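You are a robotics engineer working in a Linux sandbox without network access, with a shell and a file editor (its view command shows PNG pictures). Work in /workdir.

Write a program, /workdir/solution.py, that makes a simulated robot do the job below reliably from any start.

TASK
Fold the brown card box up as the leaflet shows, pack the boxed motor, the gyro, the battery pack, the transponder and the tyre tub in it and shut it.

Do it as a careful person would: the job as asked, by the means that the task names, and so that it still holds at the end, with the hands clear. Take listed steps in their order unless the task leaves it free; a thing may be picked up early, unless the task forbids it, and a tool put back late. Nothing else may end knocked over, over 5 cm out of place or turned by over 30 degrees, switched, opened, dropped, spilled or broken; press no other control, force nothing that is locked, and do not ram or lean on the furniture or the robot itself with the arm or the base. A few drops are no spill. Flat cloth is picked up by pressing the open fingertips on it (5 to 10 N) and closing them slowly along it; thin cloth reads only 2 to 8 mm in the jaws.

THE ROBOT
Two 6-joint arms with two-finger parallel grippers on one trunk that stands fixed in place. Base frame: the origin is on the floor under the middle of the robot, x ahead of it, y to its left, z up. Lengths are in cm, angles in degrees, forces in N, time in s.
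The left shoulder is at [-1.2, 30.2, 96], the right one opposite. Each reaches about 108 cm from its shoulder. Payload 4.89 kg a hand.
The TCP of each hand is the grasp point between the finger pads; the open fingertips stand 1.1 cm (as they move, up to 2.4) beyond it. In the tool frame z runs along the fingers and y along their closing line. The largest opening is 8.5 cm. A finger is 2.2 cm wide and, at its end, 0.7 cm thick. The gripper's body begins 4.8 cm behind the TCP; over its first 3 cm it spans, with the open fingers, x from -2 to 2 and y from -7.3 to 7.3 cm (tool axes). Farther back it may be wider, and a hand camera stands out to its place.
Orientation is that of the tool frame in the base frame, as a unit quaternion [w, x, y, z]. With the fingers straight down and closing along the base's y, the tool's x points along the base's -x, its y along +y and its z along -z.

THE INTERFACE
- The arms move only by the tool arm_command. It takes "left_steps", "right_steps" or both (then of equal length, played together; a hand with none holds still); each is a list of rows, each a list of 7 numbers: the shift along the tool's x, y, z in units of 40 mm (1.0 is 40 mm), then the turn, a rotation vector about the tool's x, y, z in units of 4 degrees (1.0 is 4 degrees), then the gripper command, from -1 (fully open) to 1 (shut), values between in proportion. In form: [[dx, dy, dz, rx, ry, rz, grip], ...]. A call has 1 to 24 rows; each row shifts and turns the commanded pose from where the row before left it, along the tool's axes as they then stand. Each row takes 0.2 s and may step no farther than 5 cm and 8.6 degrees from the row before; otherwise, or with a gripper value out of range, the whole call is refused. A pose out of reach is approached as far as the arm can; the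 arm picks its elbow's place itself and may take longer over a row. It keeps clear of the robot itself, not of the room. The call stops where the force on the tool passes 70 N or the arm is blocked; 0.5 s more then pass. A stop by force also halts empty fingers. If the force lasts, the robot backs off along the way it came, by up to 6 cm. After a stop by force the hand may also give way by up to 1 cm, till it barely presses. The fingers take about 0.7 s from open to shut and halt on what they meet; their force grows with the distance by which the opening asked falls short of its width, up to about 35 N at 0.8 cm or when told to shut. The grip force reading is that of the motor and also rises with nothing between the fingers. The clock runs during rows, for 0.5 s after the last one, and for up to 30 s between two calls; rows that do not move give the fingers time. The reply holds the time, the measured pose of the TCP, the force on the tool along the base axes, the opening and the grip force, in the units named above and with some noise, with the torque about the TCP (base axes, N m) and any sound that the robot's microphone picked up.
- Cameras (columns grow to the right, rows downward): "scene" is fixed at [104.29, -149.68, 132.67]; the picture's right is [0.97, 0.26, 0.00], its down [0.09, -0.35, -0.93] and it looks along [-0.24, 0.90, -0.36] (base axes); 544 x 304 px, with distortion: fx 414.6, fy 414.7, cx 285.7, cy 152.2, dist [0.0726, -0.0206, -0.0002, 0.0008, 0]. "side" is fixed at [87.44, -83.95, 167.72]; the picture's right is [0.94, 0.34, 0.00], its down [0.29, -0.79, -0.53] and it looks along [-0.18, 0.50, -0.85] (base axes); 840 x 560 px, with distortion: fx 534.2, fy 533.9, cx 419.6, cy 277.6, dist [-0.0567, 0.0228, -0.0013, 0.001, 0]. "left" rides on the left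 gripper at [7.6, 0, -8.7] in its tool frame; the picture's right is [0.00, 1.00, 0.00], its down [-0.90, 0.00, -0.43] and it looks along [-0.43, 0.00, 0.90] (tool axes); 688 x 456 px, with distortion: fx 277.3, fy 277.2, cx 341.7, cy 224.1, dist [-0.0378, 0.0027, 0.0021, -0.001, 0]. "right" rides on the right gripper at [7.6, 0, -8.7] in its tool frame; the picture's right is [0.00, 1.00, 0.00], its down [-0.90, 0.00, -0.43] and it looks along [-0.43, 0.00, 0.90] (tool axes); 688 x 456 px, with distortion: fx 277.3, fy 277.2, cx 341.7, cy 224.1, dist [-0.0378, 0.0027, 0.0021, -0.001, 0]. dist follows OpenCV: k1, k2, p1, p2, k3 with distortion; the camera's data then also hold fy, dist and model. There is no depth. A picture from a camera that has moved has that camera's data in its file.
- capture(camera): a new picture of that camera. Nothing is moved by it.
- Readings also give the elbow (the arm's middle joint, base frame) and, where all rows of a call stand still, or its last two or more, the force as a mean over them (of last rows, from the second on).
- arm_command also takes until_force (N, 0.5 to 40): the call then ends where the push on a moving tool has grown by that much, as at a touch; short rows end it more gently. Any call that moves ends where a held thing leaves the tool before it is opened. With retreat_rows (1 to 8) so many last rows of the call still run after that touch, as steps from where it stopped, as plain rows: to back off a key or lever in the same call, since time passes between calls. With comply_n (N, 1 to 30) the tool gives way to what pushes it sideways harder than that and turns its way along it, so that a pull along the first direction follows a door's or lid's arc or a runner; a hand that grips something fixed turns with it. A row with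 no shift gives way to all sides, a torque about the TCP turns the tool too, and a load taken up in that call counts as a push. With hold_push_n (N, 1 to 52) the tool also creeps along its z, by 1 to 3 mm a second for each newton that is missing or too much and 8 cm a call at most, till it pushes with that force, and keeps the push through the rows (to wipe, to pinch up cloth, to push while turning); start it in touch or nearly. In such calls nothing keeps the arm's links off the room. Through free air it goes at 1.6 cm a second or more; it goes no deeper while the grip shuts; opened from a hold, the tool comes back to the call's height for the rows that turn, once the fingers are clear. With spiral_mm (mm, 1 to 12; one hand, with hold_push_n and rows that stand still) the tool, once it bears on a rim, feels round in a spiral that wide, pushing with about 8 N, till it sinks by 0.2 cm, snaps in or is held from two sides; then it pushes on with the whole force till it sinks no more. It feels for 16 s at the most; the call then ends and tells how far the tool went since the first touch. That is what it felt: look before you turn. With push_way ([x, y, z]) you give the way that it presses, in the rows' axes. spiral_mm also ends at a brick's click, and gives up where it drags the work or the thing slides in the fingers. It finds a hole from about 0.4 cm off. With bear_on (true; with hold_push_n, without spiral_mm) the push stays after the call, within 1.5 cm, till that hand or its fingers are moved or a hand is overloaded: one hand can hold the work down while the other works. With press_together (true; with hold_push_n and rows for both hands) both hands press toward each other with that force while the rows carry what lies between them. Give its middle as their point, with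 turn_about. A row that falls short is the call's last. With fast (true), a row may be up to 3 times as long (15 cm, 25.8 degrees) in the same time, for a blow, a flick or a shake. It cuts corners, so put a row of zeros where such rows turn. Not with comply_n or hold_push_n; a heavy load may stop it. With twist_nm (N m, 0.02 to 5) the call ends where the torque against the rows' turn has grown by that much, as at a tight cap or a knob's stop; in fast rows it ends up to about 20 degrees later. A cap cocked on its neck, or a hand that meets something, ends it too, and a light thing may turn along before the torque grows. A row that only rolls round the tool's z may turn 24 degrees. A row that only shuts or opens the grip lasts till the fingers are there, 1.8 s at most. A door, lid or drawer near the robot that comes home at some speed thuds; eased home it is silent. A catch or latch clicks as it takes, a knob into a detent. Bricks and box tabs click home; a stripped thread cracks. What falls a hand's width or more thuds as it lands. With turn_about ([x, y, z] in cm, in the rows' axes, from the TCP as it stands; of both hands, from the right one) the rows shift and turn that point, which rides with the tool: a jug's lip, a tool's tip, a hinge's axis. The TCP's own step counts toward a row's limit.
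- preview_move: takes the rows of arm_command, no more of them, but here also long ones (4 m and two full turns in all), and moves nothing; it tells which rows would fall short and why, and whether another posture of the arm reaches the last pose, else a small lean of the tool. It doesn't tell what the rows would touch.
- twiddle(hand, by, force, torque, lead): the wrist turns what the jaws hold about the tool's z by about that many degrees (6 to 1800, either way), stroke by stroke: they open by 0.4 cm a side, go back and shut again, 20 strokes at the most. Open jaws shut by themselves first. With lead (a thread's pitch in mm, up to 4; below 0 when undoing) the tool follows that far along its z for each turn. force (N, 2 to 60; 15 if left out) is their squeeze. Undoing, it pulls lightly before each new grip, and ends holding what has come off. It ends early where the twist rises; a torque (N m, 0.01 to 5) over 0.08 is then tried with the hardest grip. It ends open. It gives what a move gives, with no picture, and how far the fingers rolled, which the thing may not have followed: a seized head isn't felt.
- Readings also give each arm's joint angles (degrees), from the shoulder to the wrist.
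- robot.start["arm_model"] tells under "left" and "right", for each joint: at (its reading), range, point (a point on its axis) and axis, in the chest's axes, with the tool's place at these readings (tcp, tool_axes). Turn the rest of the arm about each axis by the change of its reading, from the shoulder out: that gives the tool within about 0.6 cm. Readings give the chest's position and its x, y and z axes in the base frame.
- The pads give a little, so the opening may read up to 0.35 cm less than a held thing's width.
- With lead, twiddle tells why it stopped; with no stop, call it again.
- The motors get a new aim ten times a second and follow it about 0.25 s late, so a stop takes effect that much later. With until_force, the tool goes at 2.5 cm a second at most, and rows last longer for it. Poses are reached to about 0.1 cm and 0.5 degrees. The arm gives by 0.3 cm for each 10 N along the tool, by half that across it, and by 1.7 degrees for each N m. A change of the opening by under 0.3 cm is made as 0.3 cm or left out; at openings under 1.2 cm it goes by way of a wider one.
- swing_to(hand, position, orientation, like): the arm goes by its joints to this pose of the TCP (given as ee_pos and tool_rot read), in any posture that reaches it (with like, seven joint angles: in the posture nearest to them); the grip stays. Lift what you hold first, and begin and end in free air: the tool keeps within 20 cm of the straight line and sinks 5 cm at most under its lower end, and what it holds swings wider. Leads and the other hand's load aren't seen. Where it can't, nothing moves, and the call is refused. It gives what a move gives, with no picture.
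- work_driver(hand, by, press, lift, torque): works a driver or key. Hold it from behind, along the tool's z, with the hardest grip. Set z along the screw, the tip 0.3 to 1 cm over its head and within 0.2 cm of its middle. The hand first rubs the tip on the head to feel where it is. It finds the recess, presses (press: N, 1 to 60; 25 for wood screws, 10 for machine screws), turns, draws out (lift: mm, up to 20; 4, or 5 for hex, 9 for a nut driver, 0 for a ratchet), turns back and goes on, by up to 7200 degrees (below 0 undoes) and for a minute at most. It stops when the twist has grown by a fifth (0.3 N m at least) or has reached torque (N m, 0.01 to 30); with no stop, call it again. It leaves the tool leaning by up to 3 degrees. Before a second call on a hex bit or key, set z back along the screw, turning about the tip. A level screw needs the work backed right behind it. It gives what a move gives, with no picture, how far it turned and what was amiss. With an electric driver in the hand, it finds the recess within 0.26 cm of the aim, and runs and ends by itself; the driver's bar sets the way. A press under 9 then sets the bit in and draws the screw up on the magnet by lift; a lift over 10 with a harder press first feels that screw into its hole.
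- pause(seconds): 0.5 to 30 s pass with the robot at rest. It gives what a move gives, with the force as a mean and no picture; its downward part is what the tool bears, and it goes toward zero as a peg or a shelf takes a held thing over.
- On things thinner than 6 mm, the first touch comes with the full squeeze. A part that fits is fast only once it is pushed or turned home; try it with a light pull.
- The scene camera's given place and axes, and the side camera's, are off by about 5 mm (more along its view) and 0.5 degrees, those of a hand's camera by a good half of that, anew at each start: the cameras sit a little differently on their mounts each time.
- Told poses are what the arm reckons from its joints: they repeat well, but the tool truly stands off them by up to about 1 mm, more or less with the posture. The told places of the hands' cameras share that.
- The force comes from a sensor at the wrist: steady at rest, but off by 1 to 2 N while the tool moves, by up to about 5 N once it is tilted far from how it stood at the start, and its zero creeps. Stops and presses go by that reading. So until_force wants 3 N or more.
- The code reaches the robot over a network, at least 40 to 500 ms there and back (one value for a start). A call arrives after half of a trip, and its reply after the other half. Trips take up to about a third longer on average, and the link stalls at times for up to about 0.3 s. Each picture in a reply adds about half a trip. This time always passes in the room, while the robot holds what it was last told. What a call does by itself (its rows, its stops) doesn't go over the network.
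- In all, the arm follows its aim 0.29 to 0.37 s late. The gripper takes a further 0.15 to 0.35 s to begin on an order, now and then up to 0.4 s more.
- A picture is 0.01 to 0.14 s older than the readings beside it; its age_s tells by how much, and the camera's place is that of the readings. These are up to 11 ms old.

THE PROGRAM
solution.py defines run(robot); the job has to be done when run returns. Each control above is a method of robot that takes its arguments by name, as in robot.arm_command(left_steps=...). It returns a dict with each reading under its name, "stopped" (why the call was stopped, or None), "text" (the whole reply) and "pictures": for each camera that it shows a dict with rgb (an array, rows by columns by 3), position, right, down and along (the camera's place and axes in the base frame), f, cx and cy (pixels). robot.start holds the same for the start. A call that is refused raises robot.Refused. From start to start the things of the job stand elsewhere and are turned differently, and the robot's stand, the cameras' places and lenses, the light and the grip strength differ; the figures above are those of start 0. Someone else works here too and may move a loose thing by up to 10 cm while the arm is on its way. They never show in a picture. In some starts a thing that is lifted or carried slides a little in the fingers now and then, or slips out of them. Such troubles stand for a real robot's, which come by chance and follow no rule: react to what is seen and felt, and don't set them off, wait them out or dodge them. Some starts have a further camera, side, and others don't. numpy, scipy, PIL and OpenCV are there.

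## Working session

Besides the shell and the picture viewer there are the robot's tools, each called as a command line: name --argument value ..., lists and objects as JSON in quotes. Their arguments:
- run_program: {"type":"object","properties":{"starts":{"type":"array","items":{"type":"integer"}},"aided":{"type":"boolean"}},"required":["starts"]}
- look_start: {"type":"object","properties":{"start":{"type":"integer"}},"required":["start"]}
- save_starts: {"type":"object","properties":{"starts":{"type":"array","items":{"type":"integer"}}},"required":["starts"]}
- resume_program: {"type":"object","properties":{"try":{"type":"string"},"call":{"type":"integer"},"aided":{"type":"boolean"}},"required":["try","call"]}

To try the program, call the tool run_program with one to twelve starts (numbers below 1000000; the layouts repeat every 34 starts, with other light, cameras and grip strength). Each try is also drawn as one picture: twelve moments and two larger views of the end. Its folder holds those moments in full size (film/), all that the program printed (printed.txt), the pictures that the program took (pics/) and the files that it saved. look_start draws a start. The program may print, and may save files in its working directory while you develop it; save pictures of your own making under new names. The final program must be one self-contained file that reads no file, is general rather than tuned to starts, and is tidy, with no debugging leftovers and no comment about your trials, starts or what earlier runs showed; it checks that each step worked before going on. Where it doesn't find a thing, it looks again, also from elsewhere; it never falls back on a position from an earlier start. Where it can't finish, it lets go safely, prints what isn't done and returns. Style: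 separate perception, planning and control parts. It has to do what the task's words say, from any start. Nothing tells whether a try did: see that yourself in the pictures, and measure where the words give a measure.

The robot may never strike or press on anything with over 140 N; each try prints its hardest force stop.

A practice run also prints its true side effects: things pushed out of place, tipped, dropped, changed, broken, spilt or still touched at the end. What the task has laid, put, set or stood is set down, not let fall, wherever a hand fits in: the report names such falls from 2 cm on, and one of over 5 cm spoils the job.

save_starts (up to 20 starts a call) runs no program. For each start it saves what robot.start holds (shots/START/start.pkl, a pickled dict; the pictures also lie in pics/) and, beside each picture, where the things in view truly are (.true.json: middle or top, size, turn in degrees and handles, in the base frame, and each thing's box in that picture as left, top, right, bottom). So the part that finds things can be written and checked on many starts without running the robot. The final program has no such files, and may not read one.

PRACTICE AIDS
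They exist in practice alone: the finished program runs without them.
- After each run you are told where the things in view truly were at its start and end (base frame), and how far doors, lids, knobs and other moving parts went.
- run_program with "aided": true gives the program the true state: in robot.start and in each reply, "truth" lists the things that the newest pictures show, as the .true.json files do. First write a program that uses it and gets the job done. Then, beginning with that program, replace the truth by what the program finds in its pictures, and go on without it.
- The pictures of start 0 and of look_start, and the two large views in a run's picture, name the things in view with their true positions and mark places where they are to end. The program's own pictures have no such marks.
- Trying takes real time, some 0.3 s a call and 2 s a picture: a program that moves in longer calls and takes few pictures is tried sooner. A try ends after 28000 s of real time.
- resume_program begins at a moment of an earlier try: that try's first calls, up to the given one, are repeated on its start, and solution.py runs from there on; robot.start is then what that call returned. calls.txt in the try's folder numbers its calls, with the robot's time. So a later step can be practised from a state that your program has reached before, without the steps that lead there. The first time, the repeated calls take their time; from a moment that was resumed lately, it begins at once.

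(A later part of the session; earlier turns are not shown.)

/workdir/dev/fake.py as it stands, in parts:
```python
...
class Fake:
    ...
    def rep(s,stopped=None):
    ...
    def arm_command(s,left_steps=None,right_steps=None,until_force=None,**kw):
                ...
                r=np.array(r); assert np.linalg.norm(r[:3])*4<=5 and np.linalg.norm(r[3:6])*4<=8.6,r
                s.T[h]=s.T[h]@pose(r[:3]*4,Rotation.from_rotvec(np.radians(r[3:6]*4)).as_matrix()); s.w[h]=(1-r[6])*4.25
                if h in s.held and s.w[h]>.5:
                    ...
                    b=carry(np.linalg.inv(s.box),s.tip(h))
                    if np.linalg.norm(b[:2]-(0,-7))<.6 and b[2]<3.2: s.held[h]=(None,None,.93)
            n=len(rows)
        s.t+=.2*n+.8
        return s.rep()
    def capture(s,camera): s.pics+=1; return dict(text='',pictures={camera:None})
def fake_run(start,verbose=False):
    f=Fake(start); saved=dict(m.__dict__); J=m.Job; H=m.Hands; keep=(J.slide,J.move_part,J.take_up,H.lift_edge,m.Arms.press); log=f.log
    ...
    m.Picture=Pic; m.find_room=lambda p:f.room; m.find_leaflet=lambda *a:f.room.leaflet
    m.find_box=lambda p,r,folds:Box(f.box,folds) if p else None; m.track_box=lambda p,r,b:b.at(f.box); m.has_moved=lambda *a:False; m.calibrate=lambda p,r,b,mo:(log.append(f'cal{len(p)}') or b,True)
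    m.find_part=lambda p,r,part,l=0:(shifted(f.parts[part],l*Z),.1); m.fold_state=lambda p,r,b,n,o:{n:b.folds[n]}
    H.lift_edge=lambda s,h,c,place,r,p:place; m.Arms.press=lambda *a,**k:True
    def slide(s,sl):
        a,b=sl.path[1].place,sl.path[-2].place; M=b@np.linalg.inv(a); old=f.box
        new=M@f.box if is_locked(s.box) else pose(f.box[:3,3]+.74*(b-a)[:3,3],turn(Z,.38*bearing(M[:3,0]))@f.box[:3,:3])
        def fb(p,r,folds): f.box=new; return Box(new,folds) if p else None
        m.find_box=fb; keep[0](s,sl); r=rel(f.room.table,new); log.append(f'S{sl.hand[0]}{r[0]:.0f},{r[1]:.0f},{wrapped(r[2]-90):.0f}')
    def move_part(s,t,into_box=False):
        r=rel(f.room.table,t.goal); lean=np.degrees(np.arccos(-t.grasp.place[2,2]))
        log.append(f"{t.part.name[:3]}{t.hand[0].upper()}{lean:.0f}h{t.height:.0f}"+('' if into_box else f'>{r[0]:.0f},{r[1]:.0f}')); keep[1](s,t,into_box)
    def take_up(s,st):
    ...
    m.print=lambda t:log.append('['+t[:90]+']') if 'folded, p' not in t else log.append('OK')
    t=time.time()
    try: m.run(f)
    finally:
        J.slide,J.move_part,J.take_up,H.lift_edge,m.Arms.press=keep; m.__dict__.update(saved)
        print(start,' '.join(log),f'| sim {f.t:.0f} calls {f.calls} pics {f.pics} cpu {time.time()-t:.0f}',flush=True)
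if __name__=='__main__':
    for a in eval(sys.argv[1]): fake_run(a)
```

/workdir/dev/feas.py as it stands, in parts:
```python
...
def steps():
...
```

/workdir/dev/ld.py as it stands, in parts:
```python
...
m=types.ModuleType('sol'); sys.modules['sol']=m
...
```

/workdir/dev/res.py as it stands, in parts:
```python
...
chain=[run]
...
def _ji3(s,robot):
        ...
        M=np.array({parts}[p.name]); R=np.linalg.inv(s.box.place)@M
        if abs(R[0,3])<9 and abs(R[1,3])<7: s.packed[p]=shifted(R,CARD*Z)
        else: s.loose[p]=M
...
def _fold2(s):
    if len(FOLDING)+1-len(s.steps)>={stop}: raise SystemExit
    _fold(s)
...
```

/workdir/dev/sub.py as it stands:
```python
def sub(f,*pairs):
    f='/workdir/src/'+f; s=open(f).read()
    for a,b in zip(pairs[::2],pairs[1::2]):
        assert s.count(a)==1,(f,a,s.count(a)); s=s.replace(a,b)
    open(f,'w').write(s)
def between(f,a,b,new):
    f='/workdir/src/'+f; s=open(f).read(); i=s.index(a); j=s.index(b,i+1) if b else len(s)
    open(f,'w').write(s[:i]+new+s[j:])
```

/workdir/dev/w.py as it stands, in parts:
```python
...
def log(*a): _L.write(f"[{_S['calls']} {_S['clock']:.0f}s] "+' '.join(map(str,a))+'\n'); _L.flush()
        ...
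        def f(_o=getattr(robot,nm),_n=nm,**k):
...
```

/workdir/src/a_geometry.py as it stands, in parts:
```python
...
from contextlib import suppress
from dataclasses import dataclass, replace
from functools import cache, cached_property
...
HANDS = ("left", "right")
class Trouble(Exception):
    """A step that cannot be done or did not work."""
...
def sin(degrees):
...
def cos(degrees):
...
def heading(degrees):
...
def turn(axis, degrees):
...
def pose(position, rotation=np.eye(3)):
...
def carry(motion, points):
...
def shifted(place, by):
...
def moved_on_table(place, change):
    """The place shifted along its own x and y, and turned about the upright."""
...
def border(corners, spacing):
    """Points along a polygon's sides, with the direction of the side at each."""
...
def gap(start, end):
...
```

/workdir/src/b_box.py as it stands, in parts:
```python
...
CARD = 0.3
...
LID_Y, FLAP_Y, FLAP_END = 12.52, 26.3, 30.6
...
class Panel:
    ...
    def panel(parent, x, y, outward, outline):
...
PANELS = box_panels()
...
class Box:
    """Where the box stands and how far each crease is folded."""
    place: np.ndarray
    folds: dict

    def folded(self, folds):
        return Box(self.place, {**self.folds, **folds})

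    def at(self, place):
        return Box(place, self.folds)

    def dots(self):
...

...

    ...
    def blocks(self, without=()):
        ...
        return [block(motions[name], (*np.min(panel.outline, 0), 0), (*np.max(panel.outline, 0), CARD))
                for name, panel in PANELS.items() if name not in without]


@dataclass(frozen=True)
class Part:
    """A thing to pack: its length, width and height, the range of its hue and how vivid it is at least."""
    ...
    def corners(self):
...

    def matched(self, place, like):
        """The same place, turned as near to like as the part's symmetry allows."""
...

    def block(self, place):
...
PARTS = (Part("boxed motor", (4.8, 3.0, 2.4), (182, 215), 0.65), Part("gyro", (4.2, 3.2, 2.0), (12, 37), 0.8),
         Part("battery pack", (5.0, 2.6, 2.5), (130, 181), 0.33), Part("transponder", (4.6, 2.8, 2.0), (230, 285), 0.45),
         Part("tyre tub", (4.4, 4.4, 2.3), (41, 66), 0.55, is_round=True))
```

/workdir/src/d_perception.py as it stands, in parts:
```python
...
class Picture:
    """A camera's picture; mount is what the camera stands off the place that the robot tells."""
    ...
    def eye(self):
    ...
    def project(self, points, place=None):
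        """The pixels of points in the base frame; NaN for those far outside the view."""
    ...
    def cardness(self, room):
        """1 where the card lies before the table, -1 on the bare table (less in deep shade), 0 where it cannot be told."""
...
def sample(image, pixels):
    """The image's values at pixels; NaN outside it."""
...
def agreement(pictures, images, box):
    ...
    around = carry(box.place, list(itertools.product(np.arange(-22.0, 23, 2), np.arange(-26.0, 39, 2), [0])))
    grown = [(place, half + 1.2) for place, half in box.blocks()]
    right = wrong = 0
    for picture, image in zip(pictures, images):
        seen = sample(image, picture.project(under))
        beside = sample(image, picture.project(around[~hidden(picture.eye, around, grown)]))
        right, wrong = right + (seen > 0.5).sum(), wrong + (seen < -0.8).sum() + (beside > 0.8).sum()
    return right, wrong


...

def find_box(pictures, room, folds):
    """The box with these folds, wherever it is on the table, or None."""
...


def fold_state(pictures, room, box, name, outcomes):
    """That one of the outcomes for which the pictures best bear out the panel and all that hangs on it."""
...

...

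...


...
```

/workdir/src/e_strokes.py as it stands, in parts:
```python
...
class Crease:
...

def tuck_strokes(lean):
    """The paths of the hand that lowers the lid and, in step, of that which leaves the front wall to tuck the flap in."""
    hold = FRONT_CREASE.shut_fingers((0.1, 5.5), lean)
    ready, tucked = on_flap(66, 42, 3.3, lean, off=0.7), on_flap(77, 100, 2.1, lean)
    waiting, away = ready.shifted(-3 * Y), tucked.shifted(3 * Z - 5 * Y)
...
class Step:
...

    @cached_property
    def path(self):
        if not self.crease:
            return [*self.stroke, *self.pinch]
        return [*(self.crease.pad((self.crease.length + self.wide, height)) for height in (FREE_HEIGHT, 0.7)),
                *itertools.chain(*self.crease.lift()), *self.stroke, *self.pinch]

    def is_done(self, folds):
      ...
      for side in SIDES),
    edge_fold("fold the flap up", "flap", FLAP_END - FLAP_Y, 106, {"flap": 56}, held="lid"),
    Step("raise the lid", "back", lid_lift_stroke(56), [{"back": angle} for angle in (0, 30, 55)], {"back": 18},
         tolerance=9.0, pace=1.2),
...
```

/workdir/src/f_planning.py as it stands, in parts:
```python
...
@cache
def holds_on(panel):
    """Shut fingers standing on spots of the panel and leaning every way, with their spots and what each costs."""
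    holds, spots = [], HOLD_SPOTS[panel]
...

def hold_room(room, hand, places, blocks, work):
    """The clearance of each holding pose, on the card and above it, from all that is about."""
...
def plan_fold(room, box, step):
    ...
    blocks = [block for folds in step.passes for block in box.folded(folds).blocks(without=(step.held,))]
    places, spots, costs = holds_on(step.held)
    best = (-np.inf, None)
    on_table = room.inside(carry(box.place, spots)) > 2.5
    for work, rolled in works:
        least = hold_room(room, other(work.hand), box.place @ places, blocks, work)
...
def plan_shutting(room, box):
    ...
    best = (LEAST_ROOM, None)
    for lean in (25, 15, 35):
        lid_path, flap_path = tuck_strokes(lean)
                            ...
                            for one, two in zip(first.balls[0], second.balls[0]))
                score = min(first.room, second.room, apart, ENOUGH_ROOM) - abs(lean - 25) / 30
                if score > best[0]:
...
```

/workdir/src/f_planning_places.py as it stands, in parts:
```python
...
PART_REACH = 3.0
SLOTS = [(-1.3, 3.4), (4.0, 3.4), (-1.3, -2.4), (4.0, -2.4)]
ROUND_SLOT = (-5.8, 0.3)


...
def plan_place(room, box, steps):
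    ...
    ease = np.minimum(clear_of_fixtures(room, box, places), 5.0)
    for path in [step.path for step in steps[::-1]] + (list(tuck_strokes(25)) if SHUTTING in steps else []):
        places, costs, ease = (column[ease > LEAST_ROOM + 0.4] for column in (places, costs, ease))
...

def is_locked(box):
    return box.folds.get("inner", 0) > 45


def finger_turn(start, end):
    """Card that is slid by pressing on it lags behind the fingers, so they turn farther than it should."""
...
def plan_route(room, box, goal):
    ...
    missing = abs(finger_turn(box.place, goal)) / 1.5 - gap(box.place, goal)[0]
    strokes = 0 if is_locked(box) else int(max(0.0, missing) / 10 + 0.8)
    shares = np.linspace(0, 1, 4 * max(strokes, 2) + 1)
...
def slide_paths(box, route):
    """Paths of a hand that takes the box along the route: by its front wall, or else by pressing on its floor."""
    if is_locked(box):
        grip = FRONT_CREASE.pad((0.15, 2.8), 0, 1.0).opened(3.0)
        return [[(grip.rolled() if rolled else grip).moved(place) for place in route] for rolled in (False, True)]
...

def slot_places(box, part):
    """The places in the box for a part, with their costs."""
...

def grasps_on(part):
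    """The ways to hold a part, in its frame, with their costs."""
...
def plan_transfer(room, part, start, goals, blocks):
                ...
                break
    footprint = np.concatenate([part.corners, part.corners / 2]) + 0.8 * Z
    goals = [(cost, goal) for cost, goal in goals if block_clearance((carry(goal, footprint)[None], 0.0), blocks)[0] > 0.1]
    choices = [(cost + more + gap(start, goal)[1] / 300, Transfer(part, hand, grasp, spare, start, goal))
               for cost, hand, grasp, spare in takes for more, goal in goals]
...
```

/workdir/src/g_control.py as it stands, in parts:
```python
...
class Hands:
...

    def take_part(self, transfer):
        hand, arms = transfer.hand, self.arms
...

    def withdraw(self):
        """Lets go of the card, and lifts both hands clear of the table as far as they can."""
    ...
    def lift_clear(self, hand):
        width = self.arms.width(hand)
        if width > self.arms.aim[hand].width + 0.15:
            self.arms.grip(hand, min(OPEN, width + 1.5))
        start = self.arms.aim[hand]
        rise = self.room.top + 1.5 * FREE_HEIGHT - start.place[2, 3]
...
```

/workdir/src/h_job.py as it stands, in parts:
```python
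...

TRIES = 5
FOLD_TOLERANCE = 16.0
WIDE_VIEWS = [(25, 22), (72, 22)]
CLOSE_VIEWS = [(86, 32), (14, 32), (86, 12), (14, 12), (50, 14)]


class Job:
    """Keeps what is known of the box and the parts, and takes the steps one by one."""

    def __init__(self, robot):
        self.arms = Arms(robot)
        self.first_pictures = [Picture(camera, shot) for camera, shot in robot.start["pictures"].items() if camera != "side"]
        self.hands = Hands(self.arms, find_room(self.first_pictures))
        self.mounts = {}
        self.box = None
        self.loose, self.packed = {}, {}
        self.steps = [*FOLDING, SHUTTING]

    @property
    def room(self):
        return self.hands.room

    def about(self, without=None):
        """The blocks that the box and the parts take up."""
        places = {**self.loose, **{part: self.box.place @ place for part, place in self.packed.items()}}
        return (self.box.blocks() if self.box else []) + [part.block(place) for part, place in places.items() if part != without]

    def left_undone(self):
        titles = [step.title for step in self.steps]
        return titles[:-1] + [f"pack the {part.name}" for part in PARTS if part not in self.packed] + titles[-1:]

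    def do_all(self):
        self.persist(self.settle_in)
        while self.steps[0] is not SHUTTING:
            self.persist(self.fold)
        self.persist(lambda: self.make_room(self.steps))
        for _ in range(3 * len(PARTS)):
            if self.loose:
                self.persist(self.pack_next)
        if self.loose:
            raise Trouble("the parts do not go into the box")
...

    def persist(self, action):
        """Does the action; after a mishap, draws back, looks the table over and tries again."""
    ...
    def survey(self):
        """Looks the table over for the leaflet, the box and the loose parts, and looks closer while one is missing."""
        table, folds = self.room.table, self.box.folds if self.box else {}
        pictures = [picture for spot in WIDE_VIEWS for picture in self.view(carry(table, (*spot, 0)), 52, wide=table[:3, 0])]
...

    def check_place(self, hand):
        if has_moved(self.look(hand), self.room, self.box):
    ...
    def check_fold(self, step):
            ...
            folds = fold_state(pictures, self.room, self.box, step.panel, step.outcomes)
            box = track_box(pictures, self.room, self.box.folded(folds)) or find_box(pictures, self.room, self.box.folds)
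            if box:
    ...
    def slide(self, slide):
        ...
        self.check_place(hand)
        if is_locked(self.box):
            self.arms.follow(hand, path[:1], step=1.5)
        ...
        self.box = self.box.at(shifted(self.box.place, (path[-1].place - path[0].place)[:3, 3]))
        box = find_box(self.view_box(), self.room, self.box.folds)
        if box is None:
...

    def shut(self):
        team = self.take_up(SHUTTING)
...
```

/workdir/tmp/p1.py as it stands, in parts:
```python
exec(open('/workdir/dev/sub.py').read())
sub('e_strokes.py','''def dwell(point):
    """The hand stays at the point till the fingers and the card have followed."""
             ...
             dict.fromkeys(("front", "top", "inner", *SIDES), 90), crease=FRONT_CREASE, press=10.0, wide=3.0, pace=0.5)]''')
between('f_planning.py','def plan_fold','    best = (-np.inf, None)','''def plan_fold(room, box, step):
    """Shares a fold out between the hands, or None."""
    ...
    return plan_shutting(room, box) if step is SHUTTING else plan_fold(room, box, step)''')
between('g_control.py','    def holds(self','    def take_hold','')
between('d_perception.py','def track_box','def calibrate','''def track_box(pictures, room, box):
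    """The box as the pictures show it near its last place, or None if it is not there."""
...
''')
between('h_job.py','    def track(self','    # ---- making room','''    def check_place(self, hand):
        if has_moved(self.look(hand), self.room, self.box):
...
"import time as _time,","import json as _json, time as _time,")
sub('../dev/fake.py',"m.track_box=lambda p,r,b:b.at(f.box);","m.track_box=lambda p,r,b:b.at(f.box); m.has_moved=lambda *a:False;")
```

```bash
cd /workdir
python - <<'E'
exec(open('/workdir/dev/sub.py').read())
sub('a_geometry.py','from dataclasses import dataclass, replace','from dataclasses import dataclass, field, replace')
sub('b_box.py','''    """Where the box stands and how far each crease is folded."""
    place: np.ndarray
    folds: dict

    def folded(self, folds):
        return Box(self.place, {**self.folds, **folds})

    def at(self, place):
        return Box(place, self.folds)
''','''    """Where the box stands, how far each crease is folded, and the places, in its frame, of the parts in it."""
    place: np.ndarray
    folds: dict = field(default_factory=dict)
    load: dict = field(default_factory=dict)

    @property
    def is_locked(self):
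        return self.folds.get("inner", 0) > 45

    def folded(self, folds):
        return replace(self, folds={**self.folds, **folds})

    def at(self, place):
        return replace(self, place=place)
''','''                for name, panel in PANELS.items() if name not in without]
''','''                for name, panel in PANELS.items() if name not in without]

    def load_blocks(self):
        return [part.block(self.place @ place) for part, place in self.load.items()]
''','''    def matched(self, place, like):''','''    @cached_property
    def waist(self):
        """Points round the part and in its middle, at half its height."""
        hull = cv2.convexHull(np.float32(self.corners[:, :2]))[:, 0]
        return np.array([(x, y, self.size[2] / 2) for x, y in [(0, 0), *hull, *border(hull, 1.0)[0]]])

    def matched(self, place, like):''')
sub('d_perception.py','''    grown = [(place, half + 1.2) for place, half in box.blocks()]
    right = wrong = 0
    for picture, image in zip(pictures, images):
        seen = sample(image, picture.project(under))
        beside = sample(image, picture.project(around[~hidden(picture.eye, around, grown)]))
''','''    card, load = ([(place, half + 1.2) for place, half in blocks] for blocks in (box.blocks(), box.load_blocks()))
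    right = wrong = 0
    for picture, image in zip(pictures, images):
        seen = sample(image, picture.project(under[~hidden(picture.eye, under, load)]))
        beside = sample(image, picture.project(around[~hidden(picture.eye, around, card)]))
''')
between('d_perception.py','def find_box(','def fold_state(','''def find_box(pictures, room, last=None):
    """The box, in a wide circle round where it last was, or else as a flat blank anywhere on the table; or None."""
    images, box = [picture.cardness(room) for picture in pictures], last or Box(np.eye(4))
    scores, dots = card_scores(pictures, images), box.at(np.eye(4)).dots()
    middle = (dots.min(0) + dots.max(0)) / 2 * (1, 1, 0)
    start = last.place @ pose(middle) if last else room.table @ pose((Room.LENGTH / 2, 0.38 * Room.DEPTH, 0))
    place = best_place(start, dots[::2] - middle, scores, (21, 21, 70) if last else (42, 18, 180), (3, 3, 10))
    nears = [best_place(moved_on_table(place, (0, 0, angle)), dots - middle, scores, (4, 4, 10), (0.8, 0.8, 2)) @ pose(-middle)
             for angle in ((0,) if last else (0, 180))]
    fits = [fit_box(pictures, images, box.at(near)) for near in nears + ([last.place] if last else [])]
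    fits = [(support, box) for box, support in fits if support > 40 and box_is_seen(pictures, images, box)]
    return max(fits, key=lambda fit: fit[0])[1] if fits else None


''')
sub('e_strokes.py','''def tuck_strokes(lean):
    """The paths of the hand that lowers the lid and, in step, of that which leaves the front wall to tuck the flap in."""
    hold = FRONT_CREASE.shut_fingers((0.1, 5.5), lean)
''','''def on_front_wall(lean):
    return FRONT_CREASE.shut_fingers((0.1, 5.5), lean)


def tuck_strokes(lean):
    """The paths of the hand that lowers the lid and, in step, of that which leaves the front wall to tuck the flap in."""
    hold = on_front_wall(lean)
''')
between('e_strokes.py','    Step("raise the lid"',None,''']
RAISING = Step("raise the lid", "back", lid_lift_stroke(52), [{"back": angle} for angle in (0, 30, 55)], {"back": 16},
               tolerance=7.0, held="top", pace=1.2)
SHUT = {"back": 90, "lid": 92, "flap": 88}
SHUTTING = Step("shut the box", "back", lower_lid_stroke(), [], SHUT,
                [SHUT, *({"back": back, "lid": lid, "flap": 55} for back in range(14, 91, 15) for lid in range(0, 81, 10))],
                tolerance=8.0, pace=0.8)
CLOSING = [RAISING, SHUTTING]
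WALL_LEANS = (25, 15, 35)
HOLD_SPOTS = {"floor": list(itertools.product((-5, 0, 5), (-3.5, 0, 3.5))),
              "lid": list(itertools.product((-4, 0, 4), (16, 19, 22)))}
''')
sub('e_strokes.py','FLAP_END - FLAP_Y, 106, {"flap": 56}','FLAP_END - FLAP_Y, 108, {"flap": 55}','lid_lift_stroke(52)','lid_lift_stroke(55)')
between('f_planning.py','@cache\ndef holds_on','def hold_room','''def flat_holds(spots):
    """Shut fingers that stand on the spots of a flat panel and lean every way, with their costs."""
    leans = [(0, way) for way in (0, 45)] + list(itertools.product((18, 32, 45), range(0, 360, 30)))
    for spot, (lean, way), roll in itertools.product(spots, leans, (0, 90, 180, 270)):
        along = -Z * cos(lean) - heading(way) * sin(lean)
        corner = (FINGER_THICKNESS if roll % 180 else PAD_HALF_WIDTH) * sin(lean)
        yield (lean / (56 if roll % 180 else 90) + 0.04 * np.hypot(*(spot - np.mean(spots, 0))),
               fingertip_at(np.array([*spot, CARD + corner]), along, turn(along, roll) @ heading(way + 90), 0.0))


def wall_holds():
    """Shut fingers that bear on the top of the front wall, with their costs."""
    for rank, lean in enumerate(WALL_LEANS):
        yield from ((0.3 * rank, point) for point in (on_front_wall(lean), on_front_wall(lean).rolled()))


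@cache
def holds_on(panel):
    """The costs and the poses of all holds on a panel."""
    costs, points = zip(*(flat_holds(HOLD_SPOTS[panel]) if panel in HOLD_SPOTS else wall_holds()))
    return np.array(costs), np.array([point.place for point in points])


''')
sub('f_planning.py','''    places, spots, costs = holds_on(step.held)
    best = (-np.inf, None)
    on_table = room.inside(carry(box.place, spots)) > 2.5
''','''    costs, places = holds_on(step.held)
    best = (-np.inf, None)
    on_table = room.inside((box.place @ places)[:, :3] @ (0, 0, tip_length(0.0), 1)) > 2.4
''','for lean in (25, 15, 35):','for rank, lean in enumerate(WALL_LEANS):','abs(lean - 25) / 30','0.3 * rank')
sub('f_planning_places.py','''SLOTS = [(-1.3, 3.4), (4.0, 3.4), (-1.3, -2.4), (4.0, -2.4)]
ROUND_SLOT = (-5.8, 0.3)
''','''SLOTS = [(-0.8, 3.4), (4.2, 3.4), (-0.8, -2.4), (4.2, -2.4)]
ROUND_SLOT = (-5.4, 0.3)
STOWAGE = ((-8.3, -5.6), (8.3, 6.9))
''','''def is_locked(box):
    return box.folds.get("inner", 0) > 45


''','','strokes = 0 if is_locked(box) else','strokes = 0 if box.is_locked else','    if is_locked(box):\n        grip','    if box.is_locked:\n        grip','tuck_strokes(25)','tuck_strokes(WALL_LEANS[0])')
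between('f_planning_places.py','def slot_places','def grasps_on','''def stowage_room(part, place):
    """How far a part at this place in the box's frame keeps from where the wings and the flap come down."""
    points = carry(place, part.waist)[:, :2]
    return min((points - STOWAGE[0]).min(), (STOWAGE[1] - points).min())


def slot_places(room, box, part):
    """Places in the box for a part, with their costs: about the slots that leave room for all, or else wherever it fits."""
    slots, others = np.array([ROUND_SLOT] if part.is_round else SLOTS), box.at(np.eye(4)).load_blocks()
    spots = [*slots, *itertools.product(np.arange(-6.2, 6.3, 0.4), np.arange(-3.9, 5.2, 0.6))]
    choices = []
    for spot, angle in itertools.product(spots, (90,) if part.is_round else (90, 0)):
        place = pose((*spot, CARD), turn(Z, angle))
        free = min(stowage_room(part, place) + 0.2, block_clearance((carry(place, part.waist)[None], 0.0), others)[0])
        if free > 0.45 and room.inside(carry(box.place, place[:3, 3])) > 0.5:
            choices.append((np.linalg.norm(slots - spot, axis=1).min() + 2 * (angle == 0) - 3 * min(free, 0.8), place))
    picked = []
    for cost, place in sorted(choices, key=lambda choice: choice[0]):
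        if len(picked) < 14 and all(max(np.divide(gap(place, earlier), (1.5, 45))) > 1 for _, earlier in picked):
            picked.append((cost, place))
    return [(cost, box.place @ place @ pose(np.zeros(3), turn(Z, angle)))
            for cost, place in picked for angle in range(0, 360, 30 if part.is_round else 180)]


''')
sub('f_planning_places.py','''    footprint = np.concatenate([part.corners, part.corners / 2]) + 0.8 * Z
    goals = [(cost, goal) for cost, goal in goals if block_clearance((carry(goal, footprint)[None], 0.0), blocks)[0] > 0.1]
''','')
between('g_control.py','    def take_part(self','    def withdraw(self','''    def holds_part(self, hand):
        return self.arms.aim[hand].width == 0 and self.arms.width(hand) > NARROWEST_PART

    def take_part(self, transfer):
        hand, arms = transfer.hand, self.arms
        if arms.follow(hand, transfer.approach(), step=1.0, wait=1, until=7):
            raise Trouble(f"the fingers met something beside the {transfer.part.name}")
        arms.grip(hand, 0.0, wait=4)
        if not self.holds_part(hand) or arms.width(hand) > transfer.grasp.width + 0.8:
            raise Trouble(f"the fingers did not close on the {transfer.part.name}")

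    def carry_part(self, hand, path):
        self.arms.follow(hand, [point.opened(0.0) for point in path], step=2.0, angle=6, wait=2)
        if not self.holds_part(hand):
            raise Trouble("the part slipped out of the fingers")

    def set_down(self, hand, point):
        """Lowers the part till it stands and lets go, unless it meets nothing, or something well above the point."""
        arms, point = self.arms, point.opened(0.0)
        stands = (arms.follow(hand, [point.shifted(0.9 * Z)], step=1.0, wait=2, until=6)
                  or arms.follow(hand, [point.shifted(-1.6 * Z)], step=0.15, wait=2, until=4))
        if not stands or (arms.place(hand) - point.place)[2, 3] > 1.4:
            raise Trouble("the part cannot be set down in its place")
        arms.grip(hand, arms.width(hand) + 1.0)
        arms.follow(hand, [arms.aim[hand].shifted(HOLD_APPROACH * Z)], step=1.5, wait=2)

    def transfer(self, transfer):
        """Takes a part to the transfer's goal, or puts it back if it cannot be set down there."""
        hand, (start, *way, goal) = transfer.hand, transfer.carriage()
        self.take_part(transfer)
        try:
            self.carry_part(hand, way)
            self.set_down(hand, goal)
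        except Trouble:
            if self.holds_part(hand):
                here = self.arms.aim[hand]
                self.carry_part(hand, [here.shifted((way[0].place - here.place)[2, 3] * Z), way[0]])
                self.set_down(hand, start)
            raise

''')
sub('g_control.py','''        width = self.arms.width(hand)
        if width > self.arms.aim[hand].width + 0.15:
            self.arms.grip(hand, min(OPEN, width + 1.5))
''','''        """Sets down and lets go of whatever is between the fingers, and lifts the hand."""
        if self.holds_part(hand):
            here = self.arms.aim[hand]
            self.arms.follow(hand, [here.shifted((self.room.top - here.place[2, 3]) * Z)], step=0.4, until=5)
        if self.arms.width(hand) > self.arms.aim[hand].width + 0.15:
            self.arms.grip(hand, min(OPEN, self.arms.width(hand) + 1.5))
''')
between('h_job.py','TRIES = 5','    def persist(','''TRIES = 5
WIDE_VIEWS = [(25, 22), (72, 22)]
CLOSE_VIEWS = [(86, 32), (14, 32), (86, 12), (14, 12), (50, 14)]


class Job:
    """Keeps what is known of the box and the parts, and takes the steps one by one."""

    def __init__(self, robot):
        self.arms = Arms(robot)
        self.first_pictures = [Picture(camera, shot) for camera, shot in robot.start["pictures"].items() if camera != "side"]
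        self.hands = Hands(self.arms, find_room(self.first_pictures))
        self.mounts, self.box, self.loose = {}, None, {}
        self.steps = [*FOLDING, *CLOSING]

    @property
    def room(self):
        return self.hands.room

    def about(self, without=None):
        """The blocks that the box and the parts take up."""
        loose = [part.block(place) for part, place in self.loose.items() if part != without]
        return loose + (self.box.blocks() + self.box.load_blocks() if self.box else [])

    def unpacked(self):
        return [part for part in PARTS if not self.box or part not in self.box.load]

    def book(self, part, place):
        """Notes that the part is at this place: packed if it lies well inside the folded box, or else loose."""
        inside = np.linalg.inv(self.box.place) @ place
        self.box.load.pop(part, None)
        self.loose.pop(part, None)
        if self.box.is_locked and stowage_room(part, inside) > 0:
            self.box.load[part] = shifted(inside, (CARD - inside[2, 3]) * Z)
        else:
            self.loose[part] = place

    def left_undone(self):
        return ([step.title for step in self.steps if step in FOLDING] + [f"pack the {part.name}" for part in self.unpacked()]
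                + [step.title for step in self.steps if step in CLOSING])

    def do_all(self):
        self.persist(self.settle_in)
        while self.steps[0] in FOLDING:
            self.persist(self.fold)
        self.persist(lambda: self.make_room(self.steps))
        for _ in range(4 * len(PARTS)):
            self.persist(self.pack_next)
        if self.unpacked():
            raise Trouble("the parts do not go into the box")
        self.persist(self.fold)
        self.persist(self.shut)

''')
between('h_job.py','        table, folds = self.room.table','    def check_place','''        table = self.room.table
        pictures = [picture for spot in WIDE_VIEWS for picture in self.view(carry(table, (*spot, 0)), 52, wide=table[:3, 0])]
        if self.box is None:
            self.hands.room = find_room(self.first_pictures + pictures)
        elif pictures:
            self.room.leaflet = find_leaflet(pictures, table)
        box, sought = None, list(PARTS) if self.unpacked() else []
        for spot in [*CLOSE_VIEWS, None]:
            box = box or find_box(pictures, self.room, self.box)
            if box and self.box is None:
                box, _ = calibrate([picture for picture in self.first_pictures if picture.camera in HANDS] + pictures,
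                                   self.room, box, self.mounts)
            if box:
                self.box = box
                for part, place in find_parts(pictures, self.room, sought).items():
                    self.book(part, place)
                    sought.remove(part)
            missing = [part.name for part in self.unpacked() if part in sought] if box else ["box"]
            if not missing:
                return
            if spot:
                pictures += self.view(carry(table, (*spot, 0)), 36)
        raise Trouble("cannot find the " + " and the ".join(missing))

    def locate(self, part, hand, near):
        """The part's place as this hand sees it, or else as it is seen from elsewhere; or None."""
        level = near[2, 3] - self.room.top
        seen = find_part(self.look(hand), self.room, part, level)
        for picture in [] if seen else self.view(near[:3, 3], 26.0, unlike=[self.arms.place(hand)]):
            seen = find_part(picture, self.room, part, level)
        return part.matched(seen[0], near) if seen else None

''')
sub('h_job.py','or find_box(pictures, self.room, self.box.folds)','or find_box(pictures, self.room, self.box)','if is_locked(self.box):','if self.box.is_locked:','find_box(self.view_box(), self.room, self.box.folds)','find_box(self.view_box(), self.room, self.box)')
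between('h_job.py','    def move_part(','    def shut(','''    def move_part(self, transfer):
        part, hand = transfer.part, transfer.hand
        self.hands.bring(hand, transfer.approach() + transfer.carriage(), self.about())
        start = self.locate(part, hand, transfer.start)
        if start is None or max(np.divide(gap(start, transfer.start), (2.0, 20.0))) > 1:
            raise Trouble(f"the {part.name} is not where it was")
        transfer.start = self.loose[part] = start
        self.hands.bring(hand, transfer.approach() + transfer.carriage(), self.about())
        self.hands.transfer(transfer)
        self.book(part, transfer.goal)
        if part in self.box.load:
            self.check_place(hand)
        end = self.locate(part, hand, transfer.goal)
        if end is not None:
            if gap(end, transfer.goal)[0] > 2.5:
                raise Trouble(f"the {part.name} is not where it was put")
            self.book(part, end)

    def pack_next(self):
        """Packs one more part, the round one last, or else brings one to where a hand can take it better."""
        parts = [part for part in self.loose if not part.is_round] or list(self.loose)
        parts.sort(key=lambda part: gap(self.loose[part], self.box.place)[0])
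        packings = (plan_transfer(self.room, part, self.loose[part], slot_places(self.room, self.box, part), self.about(part))
                    for part in parts)
        parkings = (self.plan_parking(part, card_balls(self.box, [self.box.place])) for part in parts)
        transfer = next(filter(None, itertools.chain(packings, parkings)), None)
        if transfer:
            self.move_part(transfer)
        elif parts:
            raise Trouble(f"no hand can take the {parts[0].name}")

''')
sub('../dev/fake.py','m.find_box=lambda p,r,folds:Box(f.box,folds) if p else None','m.find_box=lambda p,r,last=None:(last.at(f.box) if last else Box(f.box)) if p else None',
'def fb(p,r,folds): f.box=new; return Box(new,folds) if p else None','def fb(p,r,last=None): f.box=new; return last.at(new) if p else None','is_locked(s.box)','s.box.is_locked',
'def move_part(s,t,into_box=False):','def move_part(s,t):\n        into_box=t.goal[2,3]>74.1','keep[1](s,t,into_box)','keep[1](s,t)','m.fold_state=lambda p,r,b,n,o:{n:b.folds[n]}','m.fold_state=lambda p,r,b,n,o:{k:b.folds[k] for k in o[0]}',
'        return s.rep()\n    def capture','        return s.rep("force" if until_force and until_force<6 else None)\n    def capture',
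"s.T[h]=s.T[h]@pose(r[:3]*4,","if until_force==4 and r is not None and s.held.get(h,[0])[0] and (s.T[h]@s.held[h][1])[2,3]<74.2: break\n                s.T[h]=s.T[h]@pose(r[:3]*4,")
sub('../dev/res.py','s.packed[p]=shifted(R,CARD*Z)','s.box.load[p]=shifted(R,CARD*Z)','len(FOLDING)+1-len(s.steps)','len(FOLDING)+2-len(s.steps)')
E
(python dev/fake.py "range(0,34,2)" > tmp/f0.txt 2>&1 &); timeout 570 python dev/fake.py "range(1,34,2)" > tmp/f1.txt 2>&1; cat tmp/f0.txt tmp/f1.txt | sort -n | cut -c1-330
```

```text
0 cal4 tyrL0h5>7,5 Sr53,15,0 Sr51,14,1 cal4 r3 r4 r2 r3 r2 r4 r3 r4 r3 l4 l3 gyrR15h8 batR15h8 traR0h8 boxR30h8 tyrR0h8 l3 l3 OK | sim 966 calls 304 pics 66 cpu 49
1 cal4 traL0h5>13,19 Sr51,11,13 Sr49,9,11 cal4 r3 r4 r0 r3 r0 l0 r3 r3 r3 l4 l4 boxR15h8 gyrR0h8 traR0h8 batR44h8 tyrL0h5>17,33 tyrL0h5>17,33 tyrL0h5>17,33 tyrL0h5>17,33 tyrL0h5>17,33 tyrL0h5>17,33 tyrL0h5>17,33 tyrL0h5>17,33 tyrL0h5>17,33 tyrL0h5>17,33 tyrL0h5>17,33 tyrL0h5>17,33 tyrL0h5>17,33 tyrL0h5>17,33 tyrL0h5>17,33 tyrL0h
2 cal4 traL0h5>5,23 tyrL0h5>13,31 Sr47,15,4 Sr45,14,4 cal4 r3 r4 r0 r3 r0 l0 r3 r3 [Mishap: the tabs did not lock.] r4 [Mishap: the tabs did not lock.] r4 [Mishap: the tabs did not lock.] r4 [Mishap: the tabs did not lock.] r4 [Mishap: the tabs did not lock.] [Stopped: no success in 5 tries. Not done: roll the front wall over th
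3 cal4 Sr52,10,12 Sr50,8,10 cal4 r3 r4 r2 r3 r3 l0 r3 r3 r3 l4 l4 boxR0h8 traR0h8 batR44h8 gyrR44h5>75,13 gyrR0h8 tyrL0h5>11,9 tyrL0h5>11,9 tyrL0h5>11,9 tyrL0h5>11,9 tyrL0h5>11,9 tyrL0h5>11,9 tyrL0h5>11,9 tyrL0h5>11,9 tyrL0h5>11,9 tyrL0h5>11,9 tyrL0h5>11,9 tyrL0h5>11,9 tyrL0h5>11,9 tyrL0h5>11,9 tyrL0h5>11,9 [Stopped: the parts d
4 cal4 tyrR0h5>7,31 Sl42,14,22 Sr39,12,24 Sr38,12,24 cal4 r3 l4 r0 [Mishap: the right arm has no free way.] l0 r0 l0 l3 l3 [Mishap: the tabs did not lock.] l4 [Mishap: the tabs did not lock.] l4 [Mishap: the tabs did not lock.] l4 [Mishap: the tabs did not lock.] l4 [Mishap: the tabs did not lock.] [Stopped: no success in 5 trie
5 cal4 traL0h5>7,19 tyrL0h5>15,27 Sr50,14,8 Sr49,14,6 cal4 r3 r4 r0 r3 r0 r3 r3 r3 r3 l4 l4 batR15h8 boxR0h8 gyrR44h8 traR0h8 tyrR0h8 l3 l3 OK | sim 997 calls 311 pics 68 cpu 28
6 cal4 tyrL0h5>7,5 Sr51,14,2 Sr50,14,2 cal4 r3 r4 r2 r3 r2 r3 r3 r4 r3 l4 l4 boxR15h8 traR0h8 gyrR30h8 [Mishap: no hand can take the battery pack.] [Mishap: no hand can take the battery pack.] [Mishap: no hand can take the battery pack.] [Mishap: no hand can take the battery pack.] [Mishap: no hand can take the battery pack.] [S
7 cal4 tyrL0h5>9,27 Sr49,14,-4 Sr47,13,-4 cal4 r3 r4 r0 r3 r0 r3 r3 r3 l3 l4 l4 traL0h8 gyrR0h8 boxR30h8 [Mishap: no hand can take the battery pack.] [Mishap: no hand can take the battery pack.] [Mishap: no hand can take the battery pack.] [Mishap: no hand can take the battery pack.] [Mishap: no hand can take the battery pack.] 
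8 cal4 tyrL0h5>5,23 Sr47,14,2 Sr45,14,2 cal4 r3 r4 r0 r3 r0 l0 r3 r3 r3 l4 l4 boxR0h8 traL0h8 batR30h8 gyrR15h8 tyrL0h5>5,23 tyrL0h5>5,23 tyrL0h5>5,23 tyrL0h5>5,23 tyrL0h5>5,23 tyrL0h5>5,23 tyrL0h5>5,23 tyrL0h5>5,23 tyrL0h5>5,23 tyrL0h5>5,23 tyrL0h5>5,23 tyrL0h5>5,23 tyrL0h5>5,23 tyrL0h5>5,23 tyrL0h5>5,23 tyrL0h5>5,23 [Stopped: 
9 cal4 tyrL0h5>13,19 Sr51,11,14 Sr49,9,12 cal4 r3 r4 r0 r3 r0 l0 r3 r3 r3 l4 l4 gyrR0h8 boxR44h8 batR30h8 traR0h8 tyrL0h5>13,19 tyrL0h5>13,19 tyrL0h5>13,19 tyrL0h5>13,19 tyrL0h5>13,19 tyrL0h5>13,19 tyrL0h5>13,19 tyrL0h5>13,19 tyrL0h5>13,19 tyrL0h5>13,19 tyrL0h5>13,19 tyrL0h5>13,19 tyrL0h5>13,19 tyrL0h5>13,19 tyrL0h5>13,19 tyrL0h
10 cal4 traL0h5>7,19 Sr51,15,4 Sr50,14,4 cal4 r3 r4 r2 r3 r2 r3 r3 r4 r3 l4 l4 boxR15h8 batR0h8 gyrR30h8 traR0h8 tyrR0h8 l3 l3 OK | sim 952 calls 299 pics 66 cpu 26
11 cal4 tyrR0h5>7,31 Sl42,14,22 Sr39,12,24 Sr38,12,24 cal4 r3 l4 r0 [Mishap: the right arm has no free way.] l0 r0 l0 l3 l3 r3 r4 r4 traR0h8 boxL30h8 batL15h8 [Mishap: no hand can take the gyro.] [Mishap: no hand can take the gyro.] [Mishap: no hand can take the gyro.] [Mishap: no hand can take the gyro.] [Mishap: no hand can ta
12 cal4 tyrL0h5>5,5 Sr49,14,-4 Sr47,12,-3 cal4 r3 r4 r0 r3 r0 r3 r3 r3 [Mishap: the tabs did not lock.] r4 [Mishap: the tabs did not lock.] r4 r3 l4 l4 gyrR0h8 traR0h8 batR30h8 boxR15h8 tyrR15h8 l3 l3 OK | sim 1126 calls 355 pics 76 cpu 33
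13 cal4 traL0h5>9,27 Sr47,14,5 Sr45,14,4 cal4 r3 r4 r0 r3 r0 l0 r3 r3 r3 l4 l4 batR0h8 boxR15h8 traR0h8 [Mishap: no hand can take the gyro.] [Mishap: no hand can take the gyro.] [Mishap: no hand can take the gyro.] [Mishap: no hand can take the gyro.] [Mishap: no hand can take the gyro.] [Stopped: no success in 5 tries. Not done
14 cal4 traL0h5>5,5 tyrL0h5>7,23 Sr49,14,-2 Sr47,14,-0 cal4 r3 r4 r0 r3 r0 r4 r3 r3 [Mishap: the tabs did not lock.] r4 r3 l4 l3 gyrR15h8 batR15h8 boxR0h8 traR0h8 tyrL0h5>7,23 tyrL0h5>7,23 tyrL0h5>7,23 tyrL0h5>7,23 tyrL0h5>7,23 tyrL0h5>7,23 tyrL0h5>7,23 tyrL0h5>7,23 tyrL0h5>7,23 tyrL0h5>7,23 tyrL0h5>7,23 tyrL0h5>7,23 tyrL0h5>7,2
15 cal4 tyrL0h5>11,27 Sr48,14,2 Sr45,13,2 Sr44,12,2 cal4 r3 r4 r0 r3 r0 l0 r3 r3 r3 l4 l4 boxR0h8 traL0h8 batR15h8 gyrR15h8 tyrL0h8 l3 l3 OK | sim 1033 calls 327 pics 68 cpu 28
16 cal4 traL0h5>7,7 tyrL0h5>15,29 Sr50,11,-9 Sr49,10,-9 cal4 r3 r4 r2 r3 l3 r3 r3 r3 r3 l4 l4 batR0h8 gyrR30h8 boxR30h8 traR0h8 tyrR0h8 l3 l3 OK | sim 1067 calls 330 pics 68 cpu 26
17 cal4 traL0h5>11,27 tyrL0h5>5,5 Sr49,13,-4 Sr47,12,-2 cal4 r3 r4 r0 r3 r0 r3 r3 r3 [Mishap: the tabs did not lock.] r4 [Mishap: the tabs did not lock.] r4 [Mishap: the tabs did not lock.] r4 [Mishap: the tabs did not lock.] r4 [Mishap: the tabs did not lock.] [Stopped: no success in 5 tries. Not done: roll the front wall over 
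18 cal4 traR0h5>19,39 Sr51,14,4 Sr50,14,2 cal4 r3 r4 r2 r3 r2 r3 r3 r4 r3 l4 l4 batR0h8 gyrR0h8 boxR15h8 traR0h13 tyrR0h8 l3 l3 OK | sim 981 calls 307 pics 66 cpu 25
19 cal4 traL0h5>13,27 tyrL0h5>7,5 Sr51,15,3 Sr50,14,1 cal4 r3 r4 r2 r3 r2 r3 r3 r4 [Mishap: the tabs did not lock.] r4 [Mishap: the tabs did not lock.] r4 [Mishap: the tabs did not lock.] r4 [Mishap: the tabs did not lock.] r4 [Mishap: the tabs did not lock.] [Stopped: no success in 5 tries. Not done: roll the front wall over th
20 cal4 traL0h5>7,23 tyrL0h5>21,33 Sr36,11,-180 Sr32,10,-180 Sr30,9,-180 cal4 l3 r4 l0 l3 l0 r0 l3 l3 [Mishap: the tabs did not lock.] l4 [Mishap: the tabs did not lock.] l4 [Mishap: the tabs did not lock.] l4 [Mishap: the tabs did not lock.] l4 [Mishap: the tabs did not lock.] [Stopped: no success in 5 tries. Not done: roll the
21 cal4 traL0h5>9,27 Sr49,15,-2 Sr47,14,-1 cal4 r3 r4 r0 r3 r0 r4 r3 r3 [Mishap: the tabs did not lock.] r4 [Mishap: the tabs did not lock.] r4 [Mishap: the tabs did not lock.] r4 [Mishap: the tabs did not lock.] r4 [Mishap: the tabs did not lock.] [Stopped: no success in 5 tries. Not done: roll the front wall over the ears; fol
22 cal4 traL0h5>7,23 Sr48,14,0 Sr46,14,0 cal4 r3 r4 r0 r3 r0 r4 r3 r3 [Mishap: the tabs did not lock.] r4 [Mishap: the tabs did not lock.] r4 [Mishap: the tabs did not lock.] r4 [Mishap: the tabs did not lock.] r4 [Mishap: the tabs did not lock.] [Stopped: no success in 5 tries. Not done: roll the front wall over the ears; fold 
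23 cal4 Sr52,13,10 Sr50,12,10 cal4 r3 r4 r2 r3 r2 l0 r3 r3 r3 l4 l4 gyrR0h8 boxR0h8 batR30h8 traR0h8 tyrL0h5>23,27 tyrL0h5>23,27 tyrL0h5>23,27 tyrL0h5>23,27 tyrL0h5>23,27 tyrL0h5>23,27 tyrL0h5>23,27 tyrL0h5>23,27 tyrL0h5>23,27 tyrL0h5>23,27 tyrL0h5>23,27 tyrL0h5>23,27 tyrL0h5>23,27 tyrL0h5>23,27 tyrL0h5>23,27 tyrL0h5>23,27 [Stop
24 cal4 Sr51,15,5 Sr50,14,4 cal4 r3 r4 r2 r3 r2 r3 r3 r4 r3 l4 l4 batR0h8 traR0h8 gyrR30h8 [Mishap: no hand can take the boxed motor.] [Mishap: no hand can take the boxed motor.] [Mishap: no hand can take the boxed motor.] [Mishap: no hand can take the boxed motor.] [Mishap: no hand can take the boxed motor.] [Stopped: no succes
25 cal4 traL0h5>17,31 Sr33,9,-178 Sr31,8,-178 cal4 l3 r4 l0 l3 r3 r0 l3 l3 [Mishap: the tabs did not lock.] l4 [Mishap: the tabs did not lock.] l4 [Mishap: the tabs did not lock.] l4 [Mishap: the tabs did not lock.] l4 [Mishap: the tabs did not lock.] [Stopped: no success in 5 tries. Not done: roll the front wall over the ears; 
27 cal4 tyrL0h5>13,31 Sr47,14,2 Sr45,14,2 cal4 r3 r4 r0 r3 r0 l0 r3 r3 r3 l4 l4 gyrR0h8 traL0h8 boxR30h8 batR30h8 tyrR0h8 l3 l3 OK | sim 981 calls 309 pics 66 cpu 28
29 cal4 traR0h5>19,37 tyrL0h5>7,25 Sr47,14,3 Sr45,14,3 cal4 r3 r4 r0 r3 r0 l0 r3 r3 [Mishap: the tabs did not lock.] r4 [Mishap: the tabs did not lock.] r4 [Mishap: the tabs did not lock.] r4 [Mishap: the tabs did not lock.] r4 [Mishap: the tabs did not lock.] [Stopped: no success in 5 tries. Not done: roll the front wall over t
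```

```bash
cd /workdir; pgrep -af fake.py; python - <<'E'
exec(open('/workdir/dev/sub.py').read())
sub('../dev/fake.py','np.linalg.norm(b[:2]-(0,-7))<.6','np.linalg.norm(b[:2]-(0,-7.3))<.9')
E
cat tmp/f0.txt tmp/f1.txt | sort -n | tail -7 | cut -c1-260; grep -n "def plan_parking" -A8 src/h_job.py; grep -n "def parking_places" -A22 src/f_planning_places.py
```

```text
25 cal4 traL0h5>17,31 Sr33,9,-178 Sr31,8,-178 cal4 l3 r4 l0 l3 r3 r0 l3 l3 [Mishap: the tabs did not lock.] l4 [Mishap: the tabs did not lock.] l4 [Mishap: the tabs did not lock.] l4 [Mishap: the tabs did not lock.] l4 [Mishap: the tabs did not lock.] [Stopped
26 cal4 Sl54,15,9 Sl54,14,9 cal4 l4 Sl53,9,9 Sl52,8,9 l4 l4 l0 r0 l2 l3 tyrR0h5>7,25 [Mishap: the right arm has no free way.] tyrR0h5>7,25 [Mishap: the right arm has no free way.] tyrR0h5>7,25 [Mishap: the right arm has no free way.] tyrR0h5>7,25 [Mishap: the 
27 cal4 tyrL0h5>13,31 Sr47,14,2 Sr45,14,2 cal4 r3 r4 r0 r3 r0 l0 r3 r3 r3 l4 l4 gyrR0h8 traL0h8 boxR30h8 batR30h8 tyrR0h8 l3 l3 OK | sim 981 calls 309 pics 66 cpu 28
28 cal4 traR0h5>9,29 tyrR0h5>7,21 [Mishap: the right arm has no free way.] tyrR0h5>7,21 [Mishap: the right arm has no free way.] tyrR0h5>7,21 [Mishap: the right arm has no free way.] tyrR0h5>7,21 [Mishap: the right arm has no free way.] tyrR0h5>7,21 [Mishap: t
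29 cal4 traR0h5>19,37 tyrL0h5>7,25 Sr47,14,3 Sr45,14,3 cal4 r3 r4 r0 r3 r0 l0 r3 r3 [Mishap: the tabs did not lock.] r4 [Mishap: the tabs did not lock.] r4 [Mishap: the tabs did not lock.] r4 [Mishap: the tabs did not lock.] r4 [Mishap: the tabs did not lock.]
30 cal4 tyrL0h5>13,25 Sr52,14,2 Sr51,14,4 cal4 r3 r4 r2 r3 r2 r3 r3 r4 [Mishap: the tabs did not lock.] r4 [Mishap: the tabs did not lock.] r4 [Mishap: the tabs did not lock.] r4 [Mishap: the tabs did not lock.] r4 r3 l4 l4 batR15h8 boxR0h8 gyrR44h8 traR0h8 ty
32 cal4 tyrR0h5>19,39 Sr53,14,-0 Sr51,14,2 cal4 r3 r4 r2 r3 r2 r3 r3 r4 [Mishap: the tabs did not lock.] r4 r3 l4 l3 boxR0h8 gyrR15h8 traR0h8 batR44h8 tyrR15h13 l3 l3 OK | sim 1059 calls 331 pics 71 cpu 34
184:    def plan_parking(self, part, taken):
185-        start, others = self.loose[part], [place for each, place in self.loose.items() if each != part]
186-        return plan_transfer(self.room, part, start, parking_places(self.room, start, taken, others), self.about(without=part))
187-
188-    def slide(self, slide):
189-        hand, (_, *path, above) = slide.hand, slide.path
190-        self.hands.bring(hand, slide.path, self.about())
191-        self.check_place(hand)
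192-        if self.box.is_locked:
125:def parking_places(room, start, taken, others):
126-    """Free places on the table, with their costs, where a hand can take a part from straight above."""
127-    spots = carry(room.table, list(itertools.product(np.arange(5.0, 96, 2), np.arange(5.0, 46, 2), [0])))
128-    free = np.minimum(room_around(spots, taken), block_clearance((spots[:, None], PART_REACH), room.fixtures()))
129-    for place in others:
130-        free = np.minimum(free, np.linalg.norm(spots - place[:3, 3], axis=1) - 2 * PART_REACH)
131-    upright = np.array([pose(spot) for spot in spots])
132-    ease = np.min([ease_of(room, upright, [fingertip_at(up * Z, -Z, closing, 5.0) for up in (0.5, 9)]) for closing in (X, Y)], 0)
133-    costs = np.linalg.norm(spots - start[:3, 3], axis=1) / 25 - np.minimum(free, 5.0) - 0.3 * np.minimum(ease, 3.0)
134-    picked = []
135-    for index in np.argsort(costs):
136-        if free[index] > 1.5 and ease[index] > LEAST_ROOM and len(picked) < 8 and all(
137-                np.linalg.norm(spots[index] - spots[earlier]) > 4 for earlier in picked):
138-            picked.append(index)
139-    return [(costs[index] + abs(angle) / 200, pose(spots[index], turn(Z, angle) @ start[:3, :3]))
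140-            for index in picked for angle in range(-135, 181, 45)]
141-
142-
143-def stowage_room(part, place):
144-    """How far a part at this place in the box's frame keeps from where the wings and the flap come down."""
145-    points = carry(place, part.waist)[:, :2]
146-    return min((points - STOWAGE[0]).min(), (STOWAGE[1] - points).min())
147-
```

```bash
cd /workdir; python - <<'E'
exec(open('/workdir/dev/sub.py').read())
sub('../dev/fake.py','def fake_run(start,verbose=False):','def fake_run(start,mode=""):',
'''    t=time.time()
    try: m.run(f)
''','''    t=time.time(); pn,ini,si=J.pack_next,J.__init__,J.settle_in; fn=f'/workdir/tmp/pk{start}.pkl'
    if mode=='save':
        def pack_next(s):
            pickle.dump((f.T,f.w,f.box,{p.name:q for p,q in f.parts.items()},s.box.folds),open(fn,'wb')); raise SystemExit
        J.pack_next=pack_next
    if mode=='load':
        f.T,f.w,f.box,parts,folds=pickle.load(open(fn,'rb')); f.parts={p:parts[p.name] for p in PARTS}; f.start.update(f.rep())
        def init(s,r): ini(s,r); s.box=Box(f.box,folds); s.loose=dict(f.parts); s.steps=list(m.CLOSING)
        J.__init__=init; J.settle_in=lambda s:None
    try: m.run(f)
    except SystemExit: pass
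''','''        J.slide,J.move_part,J.take_up,H.lift_edge,m.Arms.press=keep;''','''        J.pack_next,J.__init__,J.settle_in=pn,ini,si; log[:]=[x for i,x in enumerate(log) if x not in log[max(0,i-2):i] or len(x)<4]
        J.slide,J.move_part,J.take_up,H.lift_edge,m.Arms.press=keep;''','fake_run(a)','fake_run(a,*sys.argv[2:])')
E
cat > dev/both.sh <<'E'
#!/bin/bash
# dev/both.sh "[layouts]" [save|load]
cd /workdir; python dev/fake.py "list($1)[::2]" $2 > tmp/f0.txt 2>&1 & python dev/fake.py "list($1)[1::2]" $2 > tmp/f1.txt 2>&1; wait
cat tmp/f0.txt tmp/f1.txt | sort -n | sed 's/Mishap: //g; s/cal4 //g' | cut -c1-${W:-220}
E
chmod +x dev/both.sh; dev/both.sh "range(34)" save | grep "\["
```

```text
Still running in the background as job /tmp/bash_jobs.1000/dc0aea3db1af (pid 7744).
```

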